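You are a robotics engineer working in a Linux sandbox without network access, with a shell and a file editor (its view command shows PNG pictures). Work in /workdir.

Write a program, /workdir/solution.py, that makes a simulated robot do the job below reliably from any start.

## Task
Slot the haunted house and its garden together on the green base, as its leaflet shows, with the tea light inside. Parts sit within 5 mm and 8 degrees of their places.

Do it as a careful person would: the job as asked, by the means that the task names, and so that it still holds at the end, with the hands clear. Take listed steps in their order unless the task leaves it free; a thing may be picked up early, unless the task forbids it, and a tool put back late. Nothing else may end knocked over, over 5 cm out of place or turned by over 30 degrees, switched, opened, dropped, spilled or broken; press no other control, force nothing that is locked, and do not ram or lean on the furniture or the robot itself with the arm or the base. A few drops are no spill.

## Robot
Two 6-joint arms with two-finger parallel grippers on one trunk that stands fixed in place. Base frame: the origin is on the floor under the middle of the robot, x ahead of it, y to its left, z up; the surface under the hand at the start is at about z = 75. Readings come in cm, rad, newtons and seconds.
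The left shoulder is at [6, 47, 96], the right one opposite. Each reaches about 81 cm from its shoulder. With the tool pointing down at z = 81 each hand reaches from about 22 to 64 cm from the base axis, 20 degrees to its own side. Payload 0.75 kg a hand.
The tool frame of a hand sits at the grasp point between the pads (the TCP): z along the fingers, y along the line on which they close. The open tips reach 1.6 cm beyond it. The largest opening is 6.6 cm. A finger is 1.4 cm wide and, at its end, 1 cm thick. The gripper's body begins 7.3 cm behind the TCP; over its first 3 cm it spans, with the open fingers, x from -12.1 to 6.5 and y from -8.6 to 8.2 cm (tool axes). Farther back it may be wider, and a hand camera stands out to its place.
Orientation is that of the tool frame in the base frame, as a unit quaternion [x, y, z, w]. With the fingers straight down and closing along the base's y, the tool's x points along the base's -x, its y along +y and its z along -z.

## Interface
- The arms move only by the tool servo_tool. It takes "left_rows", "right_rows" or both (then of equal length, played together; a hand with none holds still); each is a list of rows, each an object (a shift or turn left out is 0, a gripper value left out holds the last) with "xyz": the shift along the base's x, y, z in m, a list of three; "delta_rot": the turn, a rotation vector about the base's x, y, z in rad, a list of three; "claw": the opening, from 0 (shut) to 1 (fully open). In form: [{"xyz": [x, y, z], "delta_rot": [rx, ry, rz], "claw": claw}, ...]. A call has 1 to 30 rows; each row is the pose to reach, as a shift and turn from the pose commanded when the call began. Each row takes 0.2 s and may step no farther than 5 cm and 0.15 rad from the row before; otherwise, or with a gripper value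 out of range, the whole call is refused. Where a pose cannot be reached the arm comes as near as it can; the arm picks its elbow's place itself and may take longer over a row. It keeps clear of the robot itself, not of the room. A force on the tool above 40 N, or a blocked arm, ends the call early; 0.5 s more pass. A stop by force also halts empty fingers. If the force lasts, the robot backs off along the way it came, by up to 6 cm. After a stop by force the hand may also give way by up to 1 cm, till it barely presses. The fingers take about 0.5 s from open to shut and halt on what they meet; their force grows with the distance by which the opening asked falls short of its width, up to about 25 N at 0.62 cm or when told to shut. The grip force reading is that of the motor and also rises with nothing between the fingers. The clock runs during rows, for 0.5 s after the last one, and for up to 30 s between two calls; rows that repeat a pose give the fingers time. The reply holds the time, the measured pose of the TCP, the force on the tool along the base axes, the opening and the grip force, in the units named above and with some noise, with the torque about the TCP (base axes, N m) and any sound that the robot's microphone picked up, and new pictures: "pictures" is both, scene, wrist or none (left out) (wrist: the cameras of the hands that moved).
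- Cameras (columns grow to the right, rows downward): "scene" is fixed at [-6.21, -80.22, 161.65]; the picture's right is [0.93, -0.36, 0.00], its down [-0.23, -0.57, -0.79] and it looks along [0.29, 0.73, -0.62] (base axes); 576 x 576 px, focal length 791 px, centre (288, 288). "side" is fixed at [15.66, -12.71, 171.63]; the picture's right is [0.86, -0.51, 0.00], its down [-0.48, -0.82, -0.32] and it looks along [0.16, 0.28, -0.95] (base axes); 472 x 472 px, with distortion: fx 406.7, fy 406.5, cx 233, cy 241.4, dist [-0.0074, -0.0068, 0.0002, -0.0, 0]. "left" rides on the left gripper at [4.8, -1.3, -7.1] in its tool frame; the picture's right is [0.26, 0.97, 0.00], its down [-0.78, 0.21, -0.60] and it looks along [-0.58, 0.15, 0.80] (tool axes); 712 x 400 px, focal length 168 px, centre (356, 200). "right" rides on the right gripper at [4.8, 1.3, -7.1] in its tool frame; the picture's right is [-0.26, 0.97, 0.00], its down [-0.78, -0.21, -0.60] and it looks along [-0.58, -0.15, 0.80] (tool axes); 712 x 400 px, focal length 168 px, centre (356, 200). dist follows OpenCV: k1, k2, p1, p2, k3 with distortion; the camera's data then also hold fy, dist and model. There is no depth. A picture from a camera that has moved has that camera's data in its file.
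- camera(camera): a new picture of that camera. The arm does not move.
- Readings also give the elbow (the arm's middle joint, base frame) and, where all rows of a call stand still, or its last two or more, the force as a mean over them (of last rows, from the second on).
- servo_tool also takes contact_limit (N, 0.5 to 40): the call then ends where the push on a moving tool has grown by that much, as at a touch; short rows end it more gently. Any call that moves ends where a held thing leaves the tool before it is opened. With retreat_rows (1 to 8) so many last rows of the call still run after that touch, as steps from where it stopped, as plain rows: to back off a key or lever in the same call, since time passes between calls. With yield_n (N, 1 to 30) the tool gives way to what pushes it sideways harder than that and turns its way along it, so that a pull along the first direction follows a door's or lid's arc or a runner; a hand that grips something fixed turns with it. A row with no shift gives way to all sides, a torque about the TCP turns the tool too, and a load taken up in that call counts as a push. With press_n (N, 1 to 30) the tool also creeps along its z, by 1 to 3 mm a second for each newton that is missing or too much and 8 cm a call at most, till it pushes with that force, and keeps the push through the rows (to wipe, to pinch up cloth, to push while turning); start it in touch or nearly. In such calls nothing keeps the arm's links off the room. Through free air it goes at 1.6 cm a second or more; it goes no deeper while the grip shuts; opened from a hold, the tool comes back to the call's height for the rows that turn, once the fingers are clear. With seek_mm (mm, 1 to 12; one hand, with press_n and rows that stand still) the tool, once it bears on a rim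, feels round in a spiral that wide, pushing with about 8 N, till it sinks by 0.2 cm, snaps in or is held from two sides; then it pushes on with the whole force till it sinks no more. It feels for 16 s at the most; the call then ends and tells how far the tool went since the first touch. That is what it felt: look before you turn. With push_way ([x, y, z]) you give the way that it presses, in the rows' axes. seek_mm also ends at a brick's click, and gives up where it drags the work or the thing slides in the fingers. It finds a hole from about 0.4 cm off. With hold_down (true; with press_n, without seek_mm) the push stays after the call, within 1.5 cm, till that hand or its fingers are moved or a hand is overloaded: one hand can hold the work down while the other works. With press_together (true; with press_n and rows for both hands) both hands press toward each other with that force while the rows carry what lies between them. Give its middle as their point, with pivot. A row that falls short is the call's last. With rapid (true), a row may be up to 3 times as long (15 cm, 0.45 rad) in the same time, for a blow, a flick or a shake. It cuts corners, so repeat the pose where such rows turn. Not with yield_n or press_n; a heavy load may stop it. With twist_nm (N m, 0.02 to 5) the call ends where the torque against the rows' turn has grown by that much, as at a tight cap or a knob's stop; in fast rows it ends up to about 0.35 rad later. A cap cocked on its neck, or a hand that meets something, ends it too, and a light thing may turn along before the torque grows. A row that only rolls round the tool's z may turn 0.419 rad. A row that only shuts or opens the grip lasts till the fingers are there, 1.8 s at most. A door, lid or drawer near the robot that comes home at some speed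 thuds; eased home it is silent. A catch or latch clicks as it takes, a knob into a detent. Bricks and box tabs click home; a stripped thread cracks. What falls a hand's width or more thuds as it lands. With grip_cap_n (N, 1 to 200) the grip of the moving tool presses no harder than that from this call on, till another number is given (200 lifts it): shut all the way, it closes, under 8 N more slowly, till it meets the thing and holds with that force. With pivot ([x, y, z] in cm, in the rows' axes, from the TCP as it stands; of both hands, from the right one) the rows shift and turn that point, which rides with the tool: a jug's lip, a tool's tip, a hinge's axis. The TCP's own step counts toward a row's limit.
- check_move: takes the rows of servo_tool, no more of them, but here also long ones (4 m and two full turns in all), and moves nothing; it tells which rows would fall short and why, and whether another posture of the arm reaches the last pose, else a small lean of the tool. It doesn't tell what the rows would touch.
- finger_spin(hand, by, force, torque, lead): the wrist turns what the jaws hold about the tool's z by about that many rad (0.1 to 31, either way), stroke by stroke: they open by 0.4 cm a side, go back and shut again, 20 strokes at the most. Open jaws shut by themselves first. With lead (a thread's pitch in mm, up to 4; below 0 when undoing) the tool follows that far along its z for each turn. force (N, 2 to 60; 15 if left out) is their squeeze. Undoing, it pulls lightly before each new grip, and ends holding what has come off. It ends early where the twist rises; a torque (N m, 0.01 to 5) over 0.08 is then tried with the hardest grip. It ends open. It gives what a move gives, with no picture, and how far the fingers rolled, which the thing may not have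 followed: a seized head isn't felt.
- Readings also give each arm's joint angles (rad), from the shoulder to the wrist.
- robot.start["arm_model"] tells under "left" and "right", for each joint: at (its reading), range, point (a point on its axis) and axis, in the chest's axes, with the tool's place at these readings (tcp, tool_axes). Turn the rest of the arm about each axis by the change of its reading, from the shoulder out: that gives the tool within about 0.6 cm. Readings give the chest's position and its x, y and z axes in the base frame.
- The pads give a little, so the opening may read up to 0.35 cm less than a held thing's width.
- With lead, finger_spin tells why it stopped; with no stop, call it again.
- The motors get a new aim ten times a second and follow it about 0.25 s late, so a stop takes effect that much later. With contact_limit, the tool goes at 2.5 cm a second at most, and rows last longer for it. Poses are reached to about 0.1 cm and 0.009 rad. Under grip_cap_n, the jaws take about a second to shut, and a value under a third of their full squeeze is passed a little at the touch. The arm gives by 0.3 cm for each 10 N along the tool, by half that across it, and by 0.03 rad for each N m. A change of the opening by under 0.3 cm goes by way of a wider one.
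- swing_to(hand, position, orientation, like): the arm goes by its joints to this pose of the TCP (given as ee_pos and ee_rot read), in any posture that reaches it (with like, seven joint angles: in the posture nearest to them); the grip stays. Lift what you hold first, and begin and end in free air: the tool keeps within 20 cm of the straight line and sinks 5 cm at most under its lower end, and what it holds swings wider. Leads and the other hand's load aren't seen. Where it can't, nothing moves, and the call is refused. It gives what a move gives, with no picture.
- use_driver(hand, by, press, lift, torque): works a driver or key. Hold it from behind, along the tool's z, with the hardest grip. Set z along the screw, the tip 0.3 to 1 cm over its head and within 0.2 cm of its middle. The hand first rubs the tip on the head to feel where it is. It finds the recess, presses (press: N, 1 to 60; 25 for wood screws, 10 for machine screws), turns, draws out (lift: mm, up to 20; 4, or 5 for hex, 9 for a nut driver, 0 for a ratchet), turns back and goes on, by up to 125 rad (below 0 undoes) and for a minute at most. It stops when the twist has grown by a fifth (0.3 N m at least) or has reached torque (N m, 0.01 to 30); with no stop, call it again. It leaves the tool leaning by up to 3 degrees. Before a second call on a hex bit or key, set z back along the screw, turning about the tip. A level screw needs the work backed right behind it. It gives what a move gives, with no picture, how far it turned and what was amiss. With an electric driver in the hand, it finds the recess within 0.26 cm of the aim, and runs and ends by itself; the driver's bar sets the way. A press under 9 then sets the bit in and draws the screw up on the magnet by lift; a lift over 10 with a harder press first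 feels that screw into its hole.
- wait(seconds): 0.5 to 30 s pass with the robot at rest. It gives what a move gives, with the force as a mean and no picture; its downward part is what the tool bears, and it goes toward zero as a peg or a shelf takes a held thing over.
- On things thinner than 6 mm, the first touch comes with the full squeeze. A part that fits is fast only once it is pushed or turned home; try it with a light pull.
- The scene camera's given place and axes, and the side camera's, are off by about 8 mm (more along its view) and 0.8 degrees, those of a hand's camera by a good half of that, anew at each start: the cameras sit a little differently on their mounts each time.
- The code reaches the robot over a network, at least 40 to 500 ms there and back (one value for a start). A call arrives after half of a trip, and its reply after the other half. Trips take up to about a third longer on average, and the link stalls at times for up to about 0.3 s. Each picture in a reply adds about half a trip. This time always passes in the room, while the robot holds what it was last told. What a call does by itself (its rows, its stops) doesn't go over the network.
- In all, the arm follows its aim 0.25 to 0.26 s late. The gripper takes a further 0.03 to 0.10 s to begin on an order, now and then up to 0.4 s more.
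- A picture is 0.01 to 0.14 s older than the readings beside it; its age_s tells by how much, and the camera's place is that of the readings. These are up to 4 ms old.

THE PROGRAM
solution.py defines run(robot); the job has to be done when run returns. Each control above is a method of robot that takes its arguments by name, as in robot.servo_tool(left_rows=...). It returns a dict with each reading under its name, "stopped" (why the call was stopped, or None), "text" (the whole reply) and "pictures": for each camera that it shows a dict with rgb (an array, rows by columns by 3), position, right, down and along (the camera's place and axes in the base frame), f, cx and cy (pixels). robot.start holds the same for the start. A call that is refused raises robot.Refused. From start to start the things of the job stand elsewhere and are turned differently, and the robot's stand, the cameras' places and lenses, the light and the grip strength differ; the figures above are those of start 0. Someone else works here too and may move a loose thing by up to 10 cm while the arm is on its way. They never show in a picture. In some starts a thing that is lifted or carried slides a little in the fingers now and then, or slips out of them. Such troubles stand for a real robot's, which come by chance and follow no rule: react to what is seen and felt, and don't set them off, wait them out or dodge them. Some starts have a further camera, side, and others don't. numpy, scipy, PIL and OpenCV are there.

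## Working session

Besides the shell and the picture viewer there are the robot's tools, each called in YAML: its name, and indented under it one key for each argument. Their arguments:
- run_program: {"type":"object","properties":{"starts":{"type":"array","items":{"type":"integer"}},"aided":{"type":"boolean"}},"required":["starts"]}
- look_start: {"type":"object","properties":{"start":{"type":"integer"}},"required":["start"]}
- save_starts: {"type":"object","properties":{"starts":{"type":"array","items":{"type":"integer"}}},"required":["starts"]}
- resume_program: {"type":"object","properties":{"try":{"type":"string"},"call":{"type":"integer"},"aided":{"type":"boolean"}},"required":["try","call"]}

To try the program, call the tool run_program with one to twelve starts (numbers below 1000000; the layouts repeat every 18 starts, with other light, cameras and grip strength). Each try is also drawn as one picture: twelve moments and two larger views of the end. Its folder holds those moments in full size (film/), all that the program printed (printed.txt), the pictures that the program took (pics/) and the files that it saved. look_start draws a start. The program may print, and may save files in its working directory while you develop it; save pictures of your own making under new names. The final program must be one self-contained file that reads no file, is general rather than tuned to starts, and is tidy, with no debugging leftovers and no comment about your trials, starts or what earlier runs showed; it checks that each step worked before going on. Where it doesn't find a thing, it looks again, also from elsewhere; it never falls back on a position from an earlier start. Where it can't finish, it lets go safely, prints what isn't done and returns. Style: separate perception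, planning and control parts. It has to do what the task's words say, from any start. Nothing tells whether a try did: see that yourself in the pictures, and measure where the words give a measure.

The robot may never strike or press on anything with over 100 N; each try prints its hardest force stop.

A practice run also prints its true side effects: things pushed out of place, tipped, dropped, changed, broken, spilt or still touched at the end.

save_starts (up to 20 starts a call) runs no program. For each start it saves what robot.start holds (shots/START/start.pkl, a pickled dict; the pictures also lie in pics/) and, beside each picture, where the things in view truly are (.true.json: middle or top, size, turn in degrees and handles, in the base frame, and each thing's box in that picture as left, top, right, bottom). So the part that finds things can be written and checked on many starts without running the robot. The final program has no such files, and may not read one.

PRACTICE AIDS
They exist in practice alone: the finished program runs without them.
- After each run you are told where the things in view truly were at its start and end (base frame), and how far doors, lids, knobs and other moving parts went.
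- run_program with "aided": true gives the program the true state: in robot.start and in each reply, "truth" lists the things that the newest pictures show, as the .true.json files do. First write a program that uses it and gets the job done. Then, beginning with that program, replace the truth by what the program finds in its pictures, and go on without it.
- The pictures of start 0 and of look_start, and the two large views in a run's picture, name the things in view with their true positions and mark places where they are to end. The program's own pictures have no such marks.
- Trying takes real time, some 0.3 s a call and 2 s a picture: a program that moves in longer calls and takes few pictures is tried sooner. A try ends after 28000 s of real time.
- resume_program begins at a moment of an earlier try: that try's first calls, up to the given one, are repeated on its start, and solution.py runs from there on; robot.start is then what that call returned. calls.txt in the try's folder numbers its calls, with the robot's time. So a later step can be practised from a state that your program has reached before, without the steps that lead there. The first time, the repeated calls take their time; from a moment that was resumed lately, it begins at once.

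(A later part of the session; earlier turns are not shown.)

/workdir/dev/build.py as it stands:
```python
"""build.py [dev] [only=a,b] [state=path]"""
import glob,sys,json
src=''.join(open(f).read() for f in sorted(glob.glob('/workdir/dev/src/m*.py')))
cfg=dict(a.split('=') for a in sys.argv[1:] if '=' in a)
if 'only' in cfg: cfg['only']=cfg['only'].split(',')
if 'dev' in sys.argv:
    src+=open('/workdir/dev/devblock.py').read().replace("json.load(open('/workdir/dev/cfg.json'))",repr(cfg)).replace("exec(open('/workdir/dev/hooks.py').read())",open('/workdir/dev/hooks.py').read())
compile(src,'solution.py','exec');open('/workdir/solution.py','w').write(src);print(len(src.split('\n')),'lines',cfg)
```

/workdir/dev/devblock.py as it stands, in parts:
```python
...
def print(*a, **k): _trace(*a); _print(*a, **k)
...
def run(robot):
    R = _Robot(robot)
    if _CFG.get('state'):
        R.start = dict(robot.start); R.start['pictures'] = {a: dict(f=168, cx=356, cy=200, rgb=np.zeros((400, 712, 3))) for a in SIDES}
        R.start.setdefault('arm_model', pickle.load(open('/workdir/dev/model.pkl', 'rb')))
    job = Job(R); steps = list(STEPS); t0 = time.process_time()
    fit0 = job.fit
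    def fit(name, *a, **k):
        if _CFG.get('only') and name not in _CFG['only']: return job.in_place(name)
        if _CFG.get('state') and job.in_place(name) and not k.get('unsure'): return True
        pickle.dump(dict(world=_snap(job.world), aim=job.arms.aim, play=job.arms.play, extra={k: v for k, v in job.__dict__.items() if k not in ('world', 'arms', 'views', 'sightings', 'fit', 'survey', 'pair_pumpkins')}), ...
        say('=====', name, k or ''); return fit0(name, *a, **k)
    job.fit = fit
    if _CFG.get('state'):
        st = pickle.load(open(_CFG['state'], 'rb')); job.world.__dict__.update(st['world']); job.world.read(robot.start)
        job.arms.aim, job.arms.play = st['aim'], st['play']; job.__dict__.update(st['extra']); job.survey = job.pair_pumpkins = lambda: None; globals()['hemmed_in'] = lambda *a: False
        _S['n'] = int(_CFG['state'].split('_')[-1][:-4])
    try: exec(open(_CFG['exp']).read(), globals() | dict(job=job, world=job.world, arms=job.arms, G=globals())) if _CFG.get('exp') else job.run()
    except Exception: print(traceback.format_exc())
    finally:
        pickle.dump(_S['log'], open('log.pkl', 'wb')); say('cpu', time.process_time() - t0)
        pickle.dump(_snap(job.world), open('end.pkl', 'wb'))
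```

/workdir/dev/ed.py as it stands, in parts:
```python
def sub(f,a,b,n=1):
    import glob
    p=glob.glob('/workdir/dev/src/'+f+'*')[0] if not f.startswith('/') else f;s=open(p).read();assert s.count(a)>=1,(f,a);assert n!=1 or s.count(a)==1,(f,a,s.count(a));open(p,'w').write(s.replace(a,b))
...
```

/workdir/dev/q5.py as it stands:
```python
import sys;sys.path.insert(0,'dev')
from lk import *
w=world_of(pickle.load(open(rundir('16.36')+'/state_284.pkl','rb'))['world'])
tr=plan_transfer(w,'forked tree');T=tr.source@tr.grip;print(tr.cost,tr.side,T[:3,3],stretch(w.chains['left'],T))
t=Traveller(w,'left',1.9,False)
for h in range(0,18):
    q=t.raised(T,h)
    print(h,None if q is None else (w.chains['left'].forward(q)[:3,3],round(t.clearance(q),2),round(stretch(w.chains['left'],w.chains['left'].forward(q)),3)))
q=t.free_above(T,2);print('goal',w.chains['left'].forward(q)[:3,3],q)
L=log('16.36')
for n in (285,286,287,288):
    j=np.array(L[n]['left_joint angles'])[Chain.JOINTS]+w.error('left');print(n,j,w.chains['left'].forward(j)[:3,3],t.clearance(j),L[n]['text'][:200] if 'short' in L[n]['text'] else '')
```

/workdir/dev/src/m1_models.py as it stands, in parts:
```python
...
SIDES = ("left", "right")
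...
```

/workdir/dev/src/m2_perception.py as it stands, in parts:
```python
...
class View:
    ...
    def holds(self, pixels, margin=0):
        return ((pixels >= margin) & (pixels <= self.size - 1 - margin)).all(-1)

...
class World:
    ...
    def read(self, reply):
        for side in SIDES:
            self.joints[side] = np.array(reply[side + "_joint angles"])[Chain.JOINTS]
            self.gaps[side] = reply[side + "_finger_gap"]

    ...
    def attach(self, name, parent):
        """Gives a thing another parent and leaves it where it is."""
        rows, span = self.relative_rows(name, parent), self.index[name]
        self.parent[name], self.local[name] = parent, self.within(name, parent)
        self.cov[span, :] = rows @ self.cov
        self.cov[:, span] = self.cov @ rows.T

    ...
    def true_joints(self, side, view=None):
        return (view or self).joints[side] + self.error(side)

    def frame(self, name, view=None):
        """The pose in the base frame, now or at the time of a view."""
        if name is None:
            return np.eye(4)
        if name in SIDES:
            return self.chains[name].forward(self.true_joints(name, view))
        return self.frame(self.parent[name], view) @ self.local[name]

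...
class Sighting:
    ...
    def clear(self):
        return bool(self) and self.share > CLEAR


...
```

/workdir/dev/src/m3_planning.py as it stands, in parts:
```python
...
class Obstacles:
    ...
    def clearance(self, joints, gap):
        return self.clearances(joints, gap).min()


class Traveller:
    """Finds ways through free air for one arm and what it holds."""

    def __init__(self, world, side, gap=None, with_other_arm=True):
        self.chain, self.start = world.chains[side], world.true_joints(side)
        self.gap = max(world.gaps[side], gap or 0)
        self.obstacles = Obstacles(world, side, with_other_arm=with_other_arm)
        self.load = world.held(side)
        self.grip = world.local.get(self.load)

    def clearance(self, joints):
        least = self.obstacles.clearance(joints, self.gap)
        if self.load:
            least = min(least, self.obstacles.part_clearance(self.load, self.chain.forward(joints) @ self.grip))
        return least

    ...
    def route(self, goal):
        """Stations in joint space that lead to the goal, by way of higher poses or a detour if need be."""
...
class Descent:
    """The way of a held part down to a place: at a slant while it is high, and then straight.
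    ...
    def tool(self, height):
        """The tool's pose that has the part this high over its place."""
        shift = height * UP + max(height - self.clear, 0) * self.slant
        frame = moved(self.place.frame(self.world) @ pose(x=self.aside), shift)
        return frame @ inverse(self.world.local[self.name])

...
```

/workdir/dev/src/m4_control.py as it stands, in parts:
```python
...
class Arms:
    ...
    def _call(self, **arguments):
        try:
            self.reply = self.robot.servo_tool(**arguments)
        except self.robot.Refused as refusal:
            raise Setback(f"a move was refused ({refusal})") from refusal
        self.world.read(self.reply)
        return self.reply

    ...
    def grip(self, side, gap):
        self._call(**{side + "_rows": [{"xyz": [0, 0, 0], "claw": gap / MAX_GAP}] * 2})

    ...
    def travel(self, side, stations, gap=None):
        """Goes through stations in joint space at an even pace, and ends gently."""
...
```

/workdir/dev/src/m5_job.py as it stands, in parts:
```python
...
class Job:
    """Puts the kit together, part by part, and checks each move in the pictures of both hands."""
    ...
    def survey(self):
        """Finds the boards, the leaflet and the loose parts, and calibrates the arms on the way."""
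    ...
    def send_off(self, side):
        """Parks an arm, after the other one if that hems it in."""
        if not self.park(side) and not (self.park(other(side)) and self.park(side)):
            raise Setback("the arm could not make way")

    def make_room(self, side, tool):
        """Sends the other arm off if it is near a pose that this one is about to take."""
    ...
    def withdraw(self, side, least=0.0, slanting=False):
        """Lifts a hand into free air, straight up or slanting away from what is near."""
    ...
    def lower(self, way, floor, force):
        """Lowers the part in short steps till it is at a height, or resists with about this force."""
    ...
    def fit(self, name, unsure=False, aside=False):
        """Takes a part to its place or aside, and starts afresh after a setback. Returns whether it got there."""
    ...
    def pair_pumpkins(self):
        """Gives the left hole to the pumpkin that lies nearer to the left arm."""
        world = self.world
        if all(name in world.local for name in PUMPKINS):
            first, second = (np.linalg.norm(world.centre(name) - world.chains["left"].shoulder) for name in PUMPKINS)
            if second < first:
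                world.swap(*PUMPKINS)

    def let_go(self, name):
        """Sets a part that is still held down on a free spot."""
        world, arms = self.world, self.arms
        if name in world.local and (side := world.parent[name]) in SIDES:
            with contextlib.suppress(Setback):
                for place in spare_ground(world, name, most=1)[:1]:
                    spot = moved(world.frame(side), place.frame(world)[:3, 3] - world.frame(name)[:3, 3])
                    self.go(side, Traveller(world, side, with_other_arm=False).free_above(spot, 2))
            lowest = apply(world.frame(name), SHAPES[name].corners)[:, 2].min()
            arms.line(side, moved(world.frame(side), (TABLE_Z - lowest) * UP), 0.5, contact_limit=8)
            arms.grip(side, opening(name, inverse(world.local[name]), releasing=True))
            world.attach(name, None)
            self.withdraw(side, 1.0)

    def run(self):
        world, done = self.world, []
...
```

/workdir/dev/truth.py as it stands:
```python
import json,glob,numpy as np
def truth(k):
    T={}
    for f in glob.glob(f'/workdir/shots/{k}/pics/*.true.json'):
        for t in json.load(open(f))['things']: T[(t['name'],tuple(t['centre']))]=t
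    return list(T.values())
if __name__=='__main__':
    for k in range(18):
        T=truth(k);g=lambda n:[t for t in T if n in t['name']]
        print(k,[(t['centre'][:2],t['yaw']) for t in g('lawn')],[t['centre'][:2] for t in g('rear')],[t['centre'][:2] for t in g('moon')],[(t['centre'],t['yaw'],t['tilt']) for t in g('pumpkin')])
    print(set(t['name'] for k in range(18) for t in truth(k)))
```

```bash
cd /workdir; cat dev/ed.py; cat dev/fake.py; cat dev/x1.py dev/x2.py
```

```text
def sub(f,a,b,n=1):
    import glob
    p=glob.glob('/workdir/dev/src/'+f+'*')[0] if not f.startswith('/') else f;s=open(p).read();assert s.count(a)>=1,(f,a);assert n!=1 or s.count(a)==1,(f,a,s.count(a));open(p,'w').write(s.replace(a,b))
def between(f,a,b,new):
    import glob
    p=glob.glob('/workdir/dev/src/'+f+'*')[0];s=open(p).read();assert s.count(a)==1,(a,s.count(a));i=s.index(a);j=s.index(b,i+1) if b else len(s);open(p,'w').write(s[:i]+new+s[j:])
"""kinematic stand-in: no pictures; the world is its own truth"""
import sys;sys.path.insert(0,'dev')
import eng
from eng import *
from truth import truth
model=pickle.load(open('/workdir/dev/model.pkl','rb'))
class Fake:
    class Refused(Exception): pass
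    def __init__(s,k):
        s.start=pickle.load(open(f'shots/{k}/start.pkl','rb'));s.start['arm_model']=model
        s.ch={a:Chain(model[a],np.array([0,0,96.])) for a in SIDES}
        s.q={a:np.array(s.start[a+'_joint angles'])[Chain.JOINTS] for a in SIDES};s.c={a:s.q[a].copy() for a in SIDES}
        s.gap={a:6.6 for a in SIDES};s.calls=0;s.rows=0;s.pics=0;s.job=None;s.minclear=9;s.floor=None
    def servo_tool(s,pictures=None,contact_limit=None,**rows):
        s.calls+=1;w=s.job.world
        for key,rs in rows.items():
            a=key[:-5];T0=s.ch[a].forward(s.c[a]);last=T0;assert 1<=len(rs)<=30;s.rows+=len(rs)
            for r in rs:
                T=moved(T0,100*np.array(r['xyz']));T[:3,:3]=Rotation.from_rotvec(r.get('delta_rot',[0,0,0])).as_matrix()@T0[:3,:3]
                st=to_twist(inverse(last)@T);assert np.linalg.norm(st[:3])<5 and np.linalg.norm(st[3:])<.15,st;last=T
                c=s.ch[a].solve(T);assert c is not None
                if np.abs(c-s.c[a]).max()>.5: print('   JUMP',a,c,s.c[a])
                s.c[a]=c;q=np.clip(s.q[a],c-DEAD_BAND,c+DEAD_BAND)
                n=w.held(a)
                if n and s.floor is not None and (z1:=(s.ch[a].forward(q)@w.local[n])[2,3])<s.floor-.05:
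                    z0=(s.ch[a].forward(s.q[a])@w.local[n])[2,3];s.q[a]=s.q[a]+np.clip((z0-s.floor)/(z0-z1),0,1)*(q-s.q[a])
                else: s.q[a]=q
                if 'claw' in r: s.gap[a]=r['claw']*6.6 if r['claw']>0 else s.width
            if pictures: s.pics+=1
        rep={'stopped':None,'text':'','pictures':{a:None for a in SIDES}}
        for a in SIDES: rep[a+'_wrist_force']=[0,0,np.clip(2+12*(s.ch[a].forward(s.q[a])-s.ch[a].forward(np.clip(s.q[a],s.c[a]-DEAD_BAND,s.c[a]+DEAD_BAND)))[2,3],-3,30)];rep[a+'_joint angles']=np.insert(s.q[a],2,0);rep[a+'_finger_gap']=s.gap[a]
        return rep
def layout(k):
    T=truth(k);g=lambda n:[t for t in T if n in t['name']];L={}
    l=g('lawn')[0];L['base']=pose(*l['centre'][:2],76.5,yaw=l['yaw']+90)
    L['wall rack']=pose(g('rear')[0]['centre'][0]-10.5,g('rear')[0]['centre'][1],76.5);L['garden rack']=G=pose(g('moon')[0]['centre'][0]-8.8,g('moon')[0]['centre'][1],76.5)
    L['roof']=pose(l['centre'][0]+16,l['centre'][1]+4,75+EAVES,yaw=90+l['yaw']+90)
    L['tea light']=pose(G[0,3]+8,G[1,3]+15,75)
    for n,p in zip(('first pumpkin','second pumpkin'),sorted(g('pump'),key=lambda p:np.hypot(p['centre'][0]-6,p['centre'][1]-47))):
        tip=0 if p['tilt']<10 else 48 if p['tilt']<80 else 110
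        L[n]=moved(resting(SHAPES[n],tip,p['yaw']),[*p['centre'][:2],75])
    return L
def layall(w,n,T):
    r=contents(w,n);lay(w,n,T)
    for p,pl in r.items(): w.put(p,n,pl,IN_SLOT)
def main(k):
    R=Fake(k);J=Job(R);R.job=J;L=layout(k);w=J.world
    eng.track=lambda *a:Sighting(50,1)
    def find(world,views,name,around=None,guesses=(),least=0,decoys=()):
        if name not in world.local: layall(world,name,L[name])
        return True
    eng.find=find
    put0=Job.put;take0=Job.take
    def put(name,place):
        side=w.parent[name]
        R.floor=place.frame(w)[2,3];T=place.frame(w)@inverse(w.local[name]);q=w.chains[side].solve(T);print(f'   put {name} {side}','clear',Obstacles(w,side,name,False).clearances(q,opening(name,inverse(w.local[name]),True)),'lean %.0f'%angle_between(T[:3,2],-UP),T[:3,3],T[:3,0],place.parent,place.final,'' if place.final else place.local[:3,3])
        try: put0(J,name,place)
        finally: R.floor=None
        L[name]=w.frame(name)
    def take(name,tr):
        R.width=hold_of(name,tr.grip).width;T=tr.source@tr.grip
        print(f'   take {name} {tr.side} lean {angle_between(T[:3,2],-UP):.0f} stretch {stretch(w.chains[tr.side],T):.2f}',w.chains[tr.side].solve(T),'pinch',apply(tr.grip,TIP))
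        take0(J,name,tr)
    J.put=put;J.take=take
    t=time.time();fit0=J.fit
    def fit(n,*a,**kw):
        t1=time.time();c=R.calls,R.rows,R.pics
        ok=fit0(n,*a,**kw);print(k,n,ok,'cpu %.1f'%(time.time()-t1),'calls',R.calls-c[0],'rows',R.rows-c[1],'pics',R.pics-c[2],flush=True)
        return ok
    J.fit=fit;J.run()
    print('TOTAL',k,time.time()-t,R.calls,R.rows,R.pics)
if __name__=='__main__':
    for k in sys.argv[1:]: main(int(k))
sh=SHAPES['tea light']; sh.pinches=((0,2.65),); sh.width=0.8
print(job.fit('tea light'))
R=arms.robot
class Done(Exception): pass
eg=job.enter_grip
def eg2(n,s): eg(n,s); raise Done()
job.enter_grip=eg2
def show(tag,rep,key):
    t=[(x['centre'],x['yaw'],x['tilt'],x['foot_top_z']) for x in rep.get('truth',[]) if key in x['name']]
    print(tag,rep['right_ee_pos'],rep['right_wrist_force'],rep['right_finger_gap'],t,(rep['stopped'] or '')[:30])
def mv(tag,rows,key,**k):
    rep=arms._call(right_rows=rows,pictures='scene',**k);show(tag,rep,key);return rep
Z={'xyz':[0,0,0]}

for name,key in (('moon','moon'),):
    tr=plan_transfer(world,name)
    try: job.take(name,tr)
    except Done: pass
    mv('grip',[Z],key)
    for i in range(5):
        mv('twist',[{'xyz':[-0.001,0,0],'delta_rot':[0,0.03,0]}],key)
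    for i in range(5): rep=mv('up',[{'xyz':[0,0,0.006]}],key)
    if rep['right_wrist_force'][2]<-10:
        for i in range(5): mv('untwist',[{'xyz':[0.001,0,0],'delta_rot':[0,-0.03,0]}],key)
        for i in range(5): mv('untwist more',[{'xyz':[0.002,0,0],'delta_rot':[0,-0.02,0]}],key)
```

```bash
cd /workdir; cp -r dev/src dev/bak/src9; cat > /tmp/e.py <<'EOF'
import sys;sys.path.insert(0,'/workdir/dev')
from ed import *
sub('m3','''    """Finds ways through free air for one arm and what it holds."""
''','''    """Finds ways through free air for one arm and what it holds, while its fingers go to a `gap`."""
''')
sub('m3','''        self.gap = max(world.gaps[side], gap or 0)
''','''        self.gaps = [world.gaps[side]] + ([gap] if gap and abs(gap - world.gaps[side]) > 0.3 else [])
''')
sub('m3','''        least = self.obstacles.clearance(joints, self.gap)
''','''        least = min(self.obstacles.clearance(joints, gap) for gap in self.gaps)
''')
sub('m5','''        """Sets a part that is still held down on a free spot."""''','''        """Sets a part that is still held down on a free spot, and lifts the hands clear."""''')
sub('m5','''            world.attach(name, None)
            self.withdraw(side, 1.0)
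''','''            world.attach(name, None)
        for side in SIDES:
            self.withdraw(side)
''')
EOF
python3 /tmp/e.py; grep -n "\.gap\b" dev/src/*; python3 dev/build.py dev; sed -i 's/^L=log/import sys;sys.exit()\nL=log/' dev/q5.py; python3 dev/q5.py | head -12; (python3 dev/fake.py 0 14 > /tmp/f1.txt 2>&1 &) ; python3 dev/fake.py 16 9 > /tmp/f2.txt 2>&1; sleep 5; grep -vE "^   (take|put)" /tmp/f1.txt /tmp/f2.txt | cut -c1-150 | grep -vE "True cpu" 
```

```text
2692 lines {}
5.011486641821122 left [44.41 -7.01 84.34] 0.9794452370618438
0 (array([44.42, -7.01, 84.34]), np.float64(0.72), np.float64(0.98))
1 (array([44.42, -7.01, 85.34]), np.float64(0.73), np.float64(0.981))
2 (array([44.42, -7.01, 86.34]), np.float64(0.73), np.float64(0.984))
3 (array([44.21, -6.72, 87.34]), np.float64(0.55), np.float64(0.98))
4 (array([44.14, -6.62, 88.34]), np.float64(0.63), np.float64(0.981))
5 (array([43.69, -5.99, 89.34]), np.float64(1.71), np.float64(0.971))
6 (array([43.55, -5.79, 90.34]), np.float64(2.7), np.float64(0.971))
7 (array([43.4 , -5.58, 91.34]), np.float64(3.68), np.float64(0.97))
8 (array([43.26, -5.38, 92.34]), np.float64(14.02), np.float64(0.97))
9 (array([43.11, -5.18, 93.34]), np.float64(15.02), np.float64(0.97))
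10 (array([42.97, -4.97, 94.34]), np.float64(15.95), np.float64(0.97))
/tmp/f1.txt:All parts are in their places.
/tmp/f1.txt:TOTAL 0 108.6713478565216 545 2635 188
/tmp/f2.txt:All parts are in their places.
/tmp/f2.txt:TOTAL 16 91.88653111457825 618 2723 215
/tmp/f2.txt:All parts are in their places.
/tmp/f2.txt:TOTAL 9 76.18236756324768 569 2670 197
```

```bash
cd /workdir; cat > dev/x3.py <<'EOF'
rng=np.random.default_rng(int(abs(arms.robot.start['left_ee_pos'][0]*1000+arms.robot.start['right_ee_pos'][1]*777)))
pool=['moon','forked tree','ghost','gate','gravestone','tall tree']
todo={n:rng.uniform(0.2,0.9) for n in ['tea light',*rng.choice(pool,3,replace=False)]}
G['say']('drops',todo)
put0=job.put
def put(name,place):
    if name in todo:
        share=todo.pop(name)
        way=Descent(world,name,place)
        job.make_room(way.side,way.tool(0))
        st=[world.true_joints(way.side)]+Traveller(world,way.side).route(way.top)
        q=st[1]*(1-share)+st[-2]*share
        arms.travel(way.side,[st[1],q])
        G['say']('DROP',name,world.frame(name)[:3,3])
        arms.grip(way.side,min(6.6,world.gaps[way.side]+2.5));arms.grip(way.side,0)
        rep=arms._call(pictures='scene',**{way.side+'_rows':[{'xyz':[0,0,0]}]*3})
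        G['say']('TRUTH',[(x['name'],x['centre'],x.get('yaw'),x.get('tilt')) for x in rep.get('truth',[]) if name.split()[0] in x['name'].lower() or name.split()[-1] in x['name'].lower()])
    put0(name,place)
job.put=put
job.survey();job.pair_pumpkins()
for n in ['tea light','forked tree','tall tree','gravestone','ghost','moon','gate']:
    if n in todo or (n=='forked tree' and 'tall tree' in todo):
        print(n,'->',job.fit(n))
for s in SIDES: job.send_off(s)
EOF
python3 dev/build.py dev exp=/workdir/dev/x3.py
```

```text
2692 lines {'exp': '/workdir/dev/x3.py'}
```

run_program:
  starts: [36,38,43,51]
  aided: true

```text
start 36: the program ran to its end; ended at 112 s after 32 calls; force stops 0; side effects: none; picture: runs/022_start36/film.png
truly, at the start (base frame, cm): slotted lawn base middle [32.9, 8.3, 75.7], turned -92.0 degrees; rear house wall middle [47.5, 34.5, 81.2], turned -90.0 degrees; door house wall middle [43.3, 34.5, 81.2], turned -90.0 degrees; short house wall middle [39.1, 34.5, 78.8], turned -90.0 degrees; short house wall middle [34.9, 34.5, 78.8], turned -90.0 degrees; plywood bat middle [35.8, -17.8, 77.2], turned -90.0 degrees; forked tree middle [44.2, -9.8, 80.9], turned -90.0 degrees; tall tree middle [44.2, -18.4, 80.9], turned -90.0 degrees; plywood moon middle [48.4, -14.0, 81.5], turned -90.0 degrees; plywood ghost middle [40.0, -18.0, 78.8], turned -90.0 degrees; plywood gravestone middle [35.8, -9.8, 77.9], turned -90.0 degrees; picket fence middle [30.7, 34.5, 77.4], turned -90.0 degrees; picket fence middle [26.5, 34.5, 77.4], turned -90.0 degrees; garden gate middle [40.0, -9.8, 78.3], turned -90.0 degrees; wooden pumpkin middle [51.8, 4.3, 76.8], turned -88.0 degrees; wooden pumpkin middle [26.4, -21.0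, 76.8], turned 132.0 degrees
truly, at the end (base frame, cm): slotted lawn base middle [32.9, 8.3, 75.7], turned -92.0 degrees; rear house wall middle [47.5, 34.5, 81.2], turned -90.0 degrees; door house wall middle [43.3, 34.5, 81.2], turned -90.0 degrees; short house wall middle [39.1, 34.5, 78.8], turned -90.0 degrees; short house wall middle [34.9, 34.5, 78.8], turned -90.0 degrees; plywood bat middle [35.8, -17.8, 77.2], turned -90.0 degrees; forked tree middle [44.2, -9.8, 80.9], turned -90.0 degrees; tall tree middle [44.2, -18.4, 80.9], turned -90.0 degrees; plywood moon middle [48.4, -14.0, 81.5], turned -90.0 degrees; plywood ghost middle [40.0, -18.0, 78.8], turned -90.0 degrees; plywood gravestone middle [35.8, -9.8, 77.9], turned -90.0 degrees; picket fence middle [30.7, 34.5, 77.4], turned -90.0 degrees; picket fence middle [26.5, 34.5, 77.4], turned -90.0 degrees; garden gate middle [40.0, -9.8, 78.3], turned -90.0 degrees; wooden pumpkin middle [51.8, 4.3, 76.8], turned -88.0 degrees; wooden pumpkin middle [26.4, -21.0, 76.8], turned 132.0 degrees
Traceback (most recent call last):
  File "solution.py", line 2687, in run
    try: exec(open(_CFG['exp']).read(), globals() | dict(job=job, world=job.world, arms=job.arms, G=globals())) if _CFG.get('exp') else job.run()
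         ~~~~^^^^^^^^^^^^^^^^^^^^^^^^^^^^^^^^^^^^^^^^^^^^^^^^^^^^^^^^^^^^^^^^^^^^^^^^^^^^^^^^^^^^^^^^^^^^^^^^^^
  File "<string>", line 23, in <module>
  File "solution.py", line 2680, in fit
    pickle.dump(dict(world=_snap(job.world), aim=job.arms.aim, play=job.arms.play, extra={k: v for k, v in job.__dict__.items() if k not in ('world', 'arms', 'views', 'sightings', 'fit', 'survey', 'pair_pumpkins')}), open(f"state_{_S['n']}.pkl", 'wb'))
    ~~~~~~~~~~~^^^^^^^^^^^^^^^^^^^^^^^^^^^^^^^^^^^^^^^^^^^^^^^^^^^^^^^^^^^^^^^^^^^^^^^^^^^^^^^^^^^^^^^^^^^^^^^^^^^^^^^^^^^^^^^^^^^^^^^^^^^^^^^^^^^^^^^^^^^^^^^^^^^^^^^^^^^^^^^^^^^^^^^^^^^^^^^^^^^^^^^^^^^^^^^^^^^^^^^^^^^^^^^^^^^^^^^^^^^^^^^^^^^^^^^^^^^^^
_pickle.PicklingError: Can't pickle <function put at 0x7f36e4b2fa60>: import of module '<run_path>' failed

start 38: the program ran to its end; ended at 87 s after 22 calls; force stops 0; side effects: none; picture: runs/022_start38/film.png
truly, at the start (base frame, cm): slotted lawn base middle [37.9, 10.9, 75.7], turned -84.0 degrees; rear house wall middle [52.5, 34.5, 81.2], turned -90.0 degrees; door house wall middle [48.3, 34.5, 81.2], turned -90.0 degrees; short house wall middle [44.1, 34.5, 78.8], turned -90.0 degrees; short house wall middle [39.9, 34.5, 78.8], turned -90.0 degrees; plywood bat middle [40.8, -17.8, 77.2], turned -90.0 degrees; forked tree middle [49.2, -9.8, 80.9], turned -90.0 degrees; tall tree middle [49.2, -18.4, 80.9], turned -90.0 degrees; plywood moon middle [53.4, -14.0, 81.5], turned -90.0 degrees; plywood ghost middle [45.0, -18.0, 78.8], turned -90.0 degrees; plywood gravestone middle [40.8, -9.8, 77.9], turned -90.0 degrees; picket fence middle [35.7, 34.5, 77.4], turned -90.0 degrees; picket fence middle [31.5, 34.5, 77.4], turned -90.0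 degrees; garden gate middle [45.0, -9.8, 78.3], turned -90.0 degrees; wooden pumpkin middle [56.2, -25.8, 76.8], turned -94.0 degrees; wooden pumpkin middle [29.0, -15.8, 76.8], turned 98.0 degrees
truly, at the end (base frame, cm): slotted lawn base middle [37.9, 10.9, 75.7], turned -84.0 degrees; rear house wall middle [52.5, 34.5, 81.2], turned -90.0 degrees; door house wall middle [48.3, 34.5, 81.2], turned -90.0 degrees; short house wall middle [44.1, 34.5, 78.8], turned -90.0 degrees; short house wall middle [39.9, 34.5, 78.8], turned -90.0 degrees; plywood bat middle [40.8, -17.8, 77.2], turned -90.0 degrees; forked tree middle [49.2, -9.8, 80.9], turned -90.0 degrees; tall tree middle [49.2, -18.4, 80.9], turned -90.0 degrees; plywood moon middle [53.4, -14.0, 81.5], turned -90.0 degrees; plywood ghost middle [45.0, -18.0, 78.8], turned -90.0 degrees; plywood gravestone middle [40.8, -9.8, 77.9], turned -90.0 degrees; picket fence middle [35.7, 34.5, 77.4], turned -90.0 degrees; picket fence middle [31.5, 34.5, 77.4], turned -90.0 degrees; garden gate middle [45.0, -9.8, 78.3], turned -90.0 degrees; wooden pumpkin middle [56.2, -25.8, 76.8], turned -94.0 degrees; wooden pumpkin middle [29.0, -15.8, 76.8], turned 98.0 degrees
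Traceback (most recent call last):
  File "solution.py", line 2687, in run
    try: exec(open(_CFG['exp']).read(), globals() | dict(job=job, world=job.world, arms=job.arms, G=globals())) if _CFG.get('exp') else job.run()
         ~~~~^^^^^^^^^^^^^^^^^^^^^^^^^^^^^^^^^^^^^^^^^^^^^^^^^^^^^^^^^^^^^^^^^^^^^^^^^^^^^^^^^^^^^^^^^^^^^^^^^^
  File "<string>", line 23, in <module>
  File "solution.py", line 2680, in fit
    pickle.dump(dict(world=_snap(job.world), aim=job.arms.aim, play=job.arms.play, extra={k: v for k, v in job.__dict__.items() if k not in ('world', 'arms', 'views', 'sightings', 'fit', 'survey', 'pair_pumpkins')}), open(f"state_{_S['n']}.pkl", 'wb'))
    ~~~~~~~~~~~^^^^^^^^^^^^^^^^^^^^^^^^^^^^^^^^^^^^^^^^^^^^^^^^^^^^^^^^^^^^^^^^^^^^^^^^^^^^^^^^^^^^^^^^^^^^^^^^^^^^^^^^^^^^^^^^^^^^^^^^^^^^^^^^^^^^^^^^^^^^^^^^^^^^^^^^^^^^^^^^^^^^^^^^^^^^^^^^^^^^^^^^^^^^^^^^^^^^^^^^^^^^^^^^^^^^^^^^^^^^^^^^^^^^^^^^^^^^^
_pickle.PicklingError: Can't pickle <function put at 0x7f958c6b3a60>: import of module '<run_path>' failed

start 43: the program ran to its end; ended at 91 s after 23 calls; force stops 0; side effects: none; picture: runs/022_start43/film.png
truly, at the start (base frame, cm): slotted lawn base middle [37.3, 11.3, 75.7], turned -84.0 degrees; rear house wall middle [52.5, 34.5, 81.2], turned -90.0 degrees; door house wall middle [48.3, 34.5, 81.2], turned -90.0 degrees; short house wall middle [44.1, 34.5, 78.8], turned -90.0 degrees; short house wall middle [39.9, 34.5, 78.8], turned -90.0 degrees; plywood bat middle [40.8, -17.8, 77.2], turned -90.0 degrees; forked tree middle [49.2, -9.8, 80.9], turned -90.0 degrees; tall tree middle [49.2, -18.4, 80.9], turned -90.0 degrees; plywood moon middle [53.4, -14.0, 81.5], turned -90.0 degrees; plywood ghost middle [45.0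, -18.0, 78.8], turned -90.0 degrees; plywood gravestone middle [40.8, -9.8, 77.9], turned -90.0 degrees; picket fence middle [35.7, 34.5, 77.4], turned -90.0 degrees; picket fence middle [31.5, 34.5, 77.4], turned -90.0 degrees; garden gate middle [45.0, -9.8, 78.3], turned -90.0 degrees; wooden pumpkin middle [56.9, -24.1, 76.8], turned 4.0 degrees; wooden pumpkin middle [29.4, -14.9, 76.4], turned -94.0 degrees
truly, at the end (base frame, cm): slotted lawn base middle [37.3, 11.3, 75.7], turned -84.0 degrees; rear house wall middle [52.5, 34.5, 81.2], turned -90.0 degrees; door house wall middle [48.3, 34.5, 81.2], turned -90.0 degrees; short house wall middle [44.1, 34.5, 78.8], turned -90.0 degrees; short house wall middle [39.9, 34.5, 78.8], turned -90.0 degrees; plywood bat middle [40.8, -17.8, 77.2], turned -90.0 degrees; forked tree middle [49.2, -9.8, 80.9], turned -90.0 degrees; tall tree middle [49.2, -18.4, 80.9], turned -90.0 degrees; plywood moon middle [53.4, -14.0, 81.5], turned -90.0 degrees; plywood ghost middle [45.0, -18.0, 78.8], turned -90.0 degrees; plywood gravestone middle [40.8, -9.8, 77.9], turned -90.0 degrees; picket fence middle [35.7, 34.5, 77.4], turned -90.0 degrees; picket fence middle [31.5, 34.5, 77.4], turned -90.0 degrees; garden gate middle [45.0, -9.8, 78.3], turned -90.0 degrees; wooden pumpkin middle [56.9, -24.1, 76.8], turned 4.0 degrees; wooden pumpkin middle [29.4, -14.9, 76.4], turned -94.0 degrees
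Traceback (most recent call last):
  File "solution.py", line 2687, in run
    try: exec(open(_CFG['exp']).read(), globals() | dict(job=job, world=job.world, arms=job.arms, G=globals())) if _CFG.get('exp') else job.run()
         ~~~~^^^^^^^^^^^^^^^^^^^^^^^^^^^^^^^^^^^^^^^^^^^^^^^^^^^^^^^^^^^^^^^^^^^^^^^^^^^^^^^^^^^^^^^^^^^^^^^^^^
  File "<string>", line 23, in <module>
  File "solution.py", line 2680, in fit
    pickle.dump(dict(world=_snap(job.world), aim=job.arms.aim, play=job.arms.play, extra={k: v for k, v in job.__dict__.items() if k not in ('world', 'arms', 'views', 'sightings', 'fit', 'survey', 'pair_pumpkins')}), open(f"state_{_S['n']}.pkl", 'wb'))
    ~~~~~~~~~~~^^^^^^^^^^^^^^^^^^^^^^^^^^^^^^^^^^^^^^^^^^^^^^^^^^^^^^^^^^^^^^^^^^^^^^^^^^^^^^^^^^^^^^^^^^^^^^^^^^^^^^^^^^^^^^^^^^^^^^^^^^^^^^^^^^^^^^^^^^^^^^^^^^^^^^^^^^^^^^^^^^^^^^^^^^^^^^^^^^^^^^^^^^^^^^^^^^^^^^^^^^^^^^^^^^^^^^^^^^^^^^^^^^^^^^^^^^^^^
_pickle.PicklingError: Can't pickle <function put at 0x7fbf4d79ba60>: import of module '<run_path>' failed

start 51: the program ran to its end; ended at 93 s after 27 calls; force stops 0; side effects: none; picture: runs/022_start51/film.png
truly, at the start (base frame, cm): slotted lawn base middle [31.5, 13.3, 75.7], turned -90.0 degrees; rear house wall middle [47.5, 34.5, 81.2], turned -90.0 degrees; door house wall middle [43.3, 34.5, 81.2], turned -90.0 degrees; short house wall middle [39.1, 34.5, 78.8], turned -90.0 degrees; short house wall middle [34.9, 34.5, 78.8], turned -90.0 degrees; plywood bat middle [35.8, -17.8, 77.2], turned -90.0 degrees; forked tree middle [44.2, -9.8, 80.9], turned -90.0 degrees; tall tree middle [44.2, -18.4, 80.9], turned -90.0 degrees; plywood moon middle [48.4, -14.0, 81.5], turned -90.0 degrees; plywood ghost middle [40.0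, -18.0, 78.8], turned -90.0 degrees; plywood gravestone middle [35.8, -9.8, 77.9], turned -90.0 degrees; picket fence middle [30.7, 34.5, 77.4], turned -90.0 degrees; picket fence middle [26.5, 34.5, 77.4], turned -90.0 degrees; garden gate middle [40.0, -9.8, 78.3], turned -90.0 degrees; wooden pumpkin middle [48.2, -26.0, 76.8], turned 152.0 degrees; wooden pumpkin middle [39.8, -25.9, 76.8], turned 125.0 degrees
truly, at the end (base frame, cm): slotted lawn base middle [31.5, 13.3, 75.7], turned -90.0 degrees; rear house wall middle [47.5, 34.5, 81.2], turned -90.0 degrees; door house wall middle [43.3, 34.5, 81.2], turned -90.0 degrees; short house wall middle [39.1, 34.5, 78.8], turned -90.0 degrees; short house wall middle [34.9, 34.5, 78.8], turned -90.0 degrees; plywood bat middle [35.8, -17.8, 77.2], turned -90.0 degrees; forked tree middle [44.2, -9.8, 80.9], turned -90.0 degrees; tall tree middle [44.2, -18.4, 80.9], turned -90.0 degrees; plywood moon middle [48.4, -14.0, 81.5], turned -90.0 degrees; plywood ghost middle [40.0, -18.0, 78.8], turned -90.0 degrees; plywood gravestone middle [35.8, -9.8, 77.9], turned -90.0 degrees; picket fence middle [30.7, 34.5, 77.4], turned -90.0 degrees; picket fence middle [26.5, 34.5, 77.4], turned -90.0 degrees; garden gate middle [40.0, -9.8, 78.3], turned -90.0 degrees; wooden pumpkin middle [48.2, -26.0, 76.8], turned 152.0 degrees; wooden pumpkin middle [39.8, -25.9, 76.8], turned 125.0 degrees
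Traceback (most recent call last):
  File "solution.py", line 2687, in run
    try: exec(open(_CFG['exp']).read(), globals() | dict(job=job, world=job.world, arms=job.arms, G=globals())) if _CFG.get('exp') else job.run()
         ~~~~^^^^^^^^^^^^^^^^^^^^^^^^^^^^^^^^^^^^^^^^^^^^^^^^^^^^^^^^^^^^^^^^^^^^^^^^^^^^^^^^^^^^^^^^^^^^^^^^^^
  File "<string>", line 23, in <module>
  File "solution.py", line 2680, in fit
    pickle.dump(dict(world=_snap(job.world), aim=job.arms.aim, play=job.arms.play, extra={k: v for k, v in job.__dict__.items() if k not in ('world', 'arms', 'views', 'sightings', 'fit', 'survey', 'pair_pumpkins')}), open(f"state_{_S['n']}.pkl", 'wb'))
    ~~~~~~~~~~~^^^^^^^^^^^^^^^^^^^^^^^^^^^^^^^^^^^^^^^^^^^^^^^^^^^^^^^^^^^^^^^^^^^^^^^^^^^^^^^^^^^^^^^^^^^^^^^^^^^^^^^^^^^^^^^^^^^^^^^^^^^^^^^^^^^^^^^^^^^^^^^^^^^^^^^^^^^^^^^^^^^^^^^^^^^^^^^^^^^^^^^^^^^^^^^^^^^^^^^^^^^^^^^^^^^^^^^^^^^^^^^^^^^^^^^^^^^^^
_pickle.PicklingError: Can't pickle <function put at 0x7f2329daba60>: import of module '<run_path>' failed
```

```bash
cd /workdir; rm -rf runs/022*/pics runs/022*/film; python3 - <<'EOF'
s=open('dev/x3.py').read()
s=s.replace("put0=job.put\ndef put(name,place):","put0=Job.put\ndef put(self,name,place):").replace("    put0(name,place)\njob.put=put","    put0(self,name,place)\nJob.put=put")
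open('dev/x3.py','w').write(s)
s=open('dev/devblock.py').read()
s=s.replace("    except Exception: print(traceback.format_exc())","    except Exception: print('\\n'.join(l[:160] for l in traceback.format_exc().split('\\n') if '^^' not in l))")
open('dev/devblock.py','w').write(s)
EOF
python3 dev/build.py dev exp=/workdir/dev/x3.py; df -h /workdir | tail -1
```

```text
2692 lines {'exp': '/workdir/dev/x3.py'}
/dev/vda        252G  7.8G   74G  10% /
```

run_program:
  starts: [36,38,51]
  aided: true

```text
start 36: the program ran to its end; ended at 1005 s after 393 calls; force stops 0; side effects: none; picture: runs/023_start36/film.png
truly, at the start (base frame, cm): slotted lawn base middle [32.9, 8.3, 75.7], turned -92.0 degrees; rear house wall middle [47.5, 34.5, 81.2], turned -90.0 degrees; door house wall middle [43.3, 34.5, 81.2], turned -90.0 degrees; short house wall middle [39.1, 34.5, 78.8], turned -90.0 degrees; short house wall middle [34.9, 34.5, 78.8], turned -90.0 degrees; plywood bat middle [35.8, -17.8, 77.2], turned -90.0 degrees; forked tree middle [44.2, -9.8, 80.9], turned -90.0 degrees; tall tree middle [44.2, -18.4, 80.9], turned -90.0 degrees; plywood moon middle [48.4, -14.0, 81.5], turned -90.0 degrees; plywood ghost middle [40.0, -18.0, 78.8], turned -90.0 degrees; plywood gravestone middle [35.8, -9.8, 77.9], turned -90.0 degrees; picket fence middle [30.7, 34.5, 77.4], turned -90.0 degrees; picket fence middle [26.5, 34.5, 77.4], turned -90.0 degrees; garden gate middle [40.0, -9.8, 78.3], turned -90.0 degrees; wooden pumpkin middle [51.8, 4.3, 76.8], turned -88.0 degrees; wooden pumpkin middle [26.4, -21.0, 76.8], turned 132.0 degrees
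truly, at the end (base frame, cm): slotted lawn base middle [33.5, 7.8, 75.7], turned -91.0 degrees; rear house wall middle [47.5, 34.5, 81.2], turned -90.0 degrees; door house wall middle [43.3, 34.5, 81.2], turned -90.0 degrees; short house wall middle [39.1, 34.5, 78.8], turned -90.0 degrees; short house wall middle [34.9, 34.5, 78.8], turned -90.0 degrees; plywood bat middle [35.8, -17.7, 77.2], turned -90.0 degrees; forked tree middle [38.0, 17.8, 80.9], turned 89.0 degrees; tall tree middle [35.9, -10.0, 80.4], turned -90.0 degrees; plywood moon middle [39.9, -2.5, 81.5], turned -92.0 degrees; plywood ghost middle [24.9, -2.0, 76.6], turned 6.0 degrees; plywood gravestone middle [35.7, -9.8, 77.9], turned -90.0 degrees; picket fence middle [30.7, 34.5, 77.4], turned -90.0 degrees; picket fence middle [26.5, 34.5, 77.4], turned -90.0 degrees; garden gate middle [40.0, -9.7, 78.3], turned -90.0 degrees; wooden pumpkin middle [51.8, 4.3, 76.8], turned -88.0 degrees; wooden pumpkin middle [26.4, -21.0, 76.8], turned 132.0 degrees
tea light: it is not in the fingers
tea light -> True
forked tree -> True
tall tree: it is not in the fingers
tall tree: it was not found
tall tree -> False
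ghost: it is not in the fingers
ghost: the fingers did not shut on it
ghost: no way was found to put it down
ghost: no way was found to put it down
ghost: no way was found to put it down
ghost: no way was found to put it down
ghost -> False
moon: it is not in the fingers
moon -> True

start 38: the program ran to its end; ended at 978 s after 375 calls; force stops 0; side effects: none; picture: runs/023_start38/film.png
truly, at the start (base frame, cm): slotted lawn base middle [37.9, 10.9, 75.7], turned -84.0 degrees; rear house wall middle [52.5, 34.5, 81.2], turned -90.0 degrees; door house wall middle [48.3, 34.5, 81.2], turned -90.0 degrees; short house wall middle [44.1, 34.5, 78.8], turned -90.0 degrees; short house wall middle [39.9, 34.5, 78.8], turned -90.0 degrees; plywood bat middle [40.8, -17.8, 77.2], turned -90.0 degrees; forked tree middle [49.2, -9.8, 80.9], turned -90.0 degrees; tall tree middle [49.2, -18.4, 80.9], turned -90.0 degrees; plywood moon middle [53.4, -14.0, 81.5], turned -90.0 degrees; plywood ghost middle [45.0, -18.0, 78.8], turned -90.0 degrees; plywood gravestone middle [40.8, -9.8, 77.9], turned -90.0 degrees; picket fence middle [35.7, 34.5, 77.4], turned -90.0 degrees; picket fence middle [31.5, 34.5, 77.4], turned -90.0 degrees; garden gate middle [45.0, -9.8, 78.3], turned -90.0 degrees; wooden pumpkin middle [56.2, -25.8, 76.8], turned -94.0 degrees; wooden pumpkin middle [29.0, -15.8, 76.8], turned 98.0 degrees
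truly, at the end (base frame, cm): slotted lawn base middle [37.8, 10.9, 75.7], turned -84.0 degrees; rear house wall middle [52.5, 34.5, 81.2], turned -90.0 degrees; door house wall middle [48.3, 34.5, 81.2], turned -90.0 degrees; short house wall middle [44.1, 34.5, 78.8], turned -90.0 degrees; short house wall middle [39.9, 34.5, 78.8], turned -90.0 degrees; plywood bat middle [40.8, -17.8, 77.2], turned -90.0 degrees; forked tree middle [41.3, 21.3, 80.9], turned -84.0 degrees; tall tree middle [41.2, 21.3, 81.9], turned 4.0 degrees; plywood moon middle [45.2, 1.3, 81.5], turned -84.0 degrees; plywood ghost middle [45.0, -18.0, 78.8], turned -90.0 degrees; plywood gravestone middle [32.7, 10.0, 77.9], turned -7.0 degrees; picket fence middle [35.7, 34.5, 77.4], turned -90.0 degrees; picket fence middle [31.5, 34.5, 77.4], turned -90.0 degrees; garden gate middle [45.0, -9.8, 78.3], turned -90.0 degrees; wooden pumpkin middle [56.2, -25.8, 76.8], turned -94.0 degrees; wooden pumpkin middle [29.0, -15.8, 76.8], turned 98.0 degrees
tea light: it is not in the fingers
tea light -> True
forked tree -> True
tall tree: it is not in the fingers
tall tree -> True
gravestone: it is not in the fingers
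gravestone: it was not found
gravestone -> False
moon: it is not in the fingers
moon -> True

start 51: the program ran to its end; ended at 748 s after 288 calls; force stops 0; side effects: house spire on the floor; house fork is still touched; picture: runs/023_start51/film.png
truly, at the start (base frame, cm): slotted lawn base middle [31.5, 13.3, 75.7], turned -90.0 degrees; rear house wall middle [47.5, 34.5, 81.2], turned -90.0 degrees; door house wall middle [43.3, 34.5, 81.2], turned -90.0 degrees; short house wall middle [39.1, 34.5, 78.8], turned -90.0 degrees; short house wall middle [34.9, 34.5, 78.8], turned -90.0 degrees; plywood bat middle [35.8, -17.8, 77.2], turned -90.0 degrees; forked tree middle [44.2, -9.8, 80.9], turned -90.0 degrees; tall tree middle [44.2, -18.4, 80.9], turned -90.0 degrees; plywood moon middle [48.4, -14.0, 81.5], turned -90.0 degrees; plywood ghost middle [40.0, -18.0, 78.8], turned -90.0 degrees; plywood gravestone middle [35.8, -9.8, 77.9], turned -90.0 degrees; picket fence middle [30.7, 34.5, 77.4], turned -90.0 degrees; picket fence middle [26.5, 34.5, 77.4], turned -90.0 degrees; garden gate middle [40.0, -9.8, 78.3], turned -90.0 degrees; wooden pumpkin middle [48.2, -26.0, 76.8], turned 152.0 degrees; wooden pumpkin middle [39.8, -25.9, 76.8], turned 125.0 degrees
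truly, at the end (base frame, cm): slotted lawn base middle [31.5, 13.5, 75.7], turned -90.0 degrees; rear house wall middle [47.5, 34.5, 81.2], turned -90.0 degrees; door house wall middle [43.3, 34.5, 81.2], turned -90.0 degrees; short house wall middle [39.1, 34.5, 78.8], turned -90.0 degrees; short house wall middle [34.9, 34.5, 78.8], turned -90.0 degrees; plywood bat middle [35.8, -17.8, 77.2], turned -90.0 degrees; forked tree middle [18.5, 4.9, 80.2], turned 90.0 degrees; tall tree middle [-25.4, 48.7, 0.1], turned 61.0 degrees; plywood moon middle [45.0, 0.0, 77.0], turned -89.0 degrees; plywood ghost middle [40.0, -18.0, 78.8], turned -90.0 degrees; plywood gravestone middle [35.8, -9.8, 77.9], turned -90.0 degrees; picket fence middle [30.7, 34.5, 77.4], turned -90.0 degrees; picket fence middle [26.5, 34.5, 77.4], turned -90.0 degrees; garden gate middle [40.0, -9.8, 78.3], turned -90.0 degrees; wooden pumpkin middle [48.2, -26.0, 76.8], turned 152.0 degrees; wooden pumpkin middle [39.8, -25.9, 76.8], turned 125.0 degrees
tea light: it is not in the fingers
tea light -> True
forked tree: it is not in the fingers
forked tree: no way was found to put it down
forked tree: no way was found to put it down
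forked tree: no way was found to put it down
forked tree: no way was found to put it down
forked tree: no way was found to put it down
forked tree: no way was found to put it down
forked tree: no way was found to put it down
forked tree -> False
tall tree: it is not in the fingers
tall tree: no way was found to put it down
tall tree: no way was found to put it down
tall tree: no way was found to put it down
tall tree: no way was found to put it down
tall tree: no way was found to put it down
tall tree: no way was found to put it down
tall tree: no way was found to put it down
tall tree -> False
moon: it is not in the fingers
moon: it was not found
moon -> False
```

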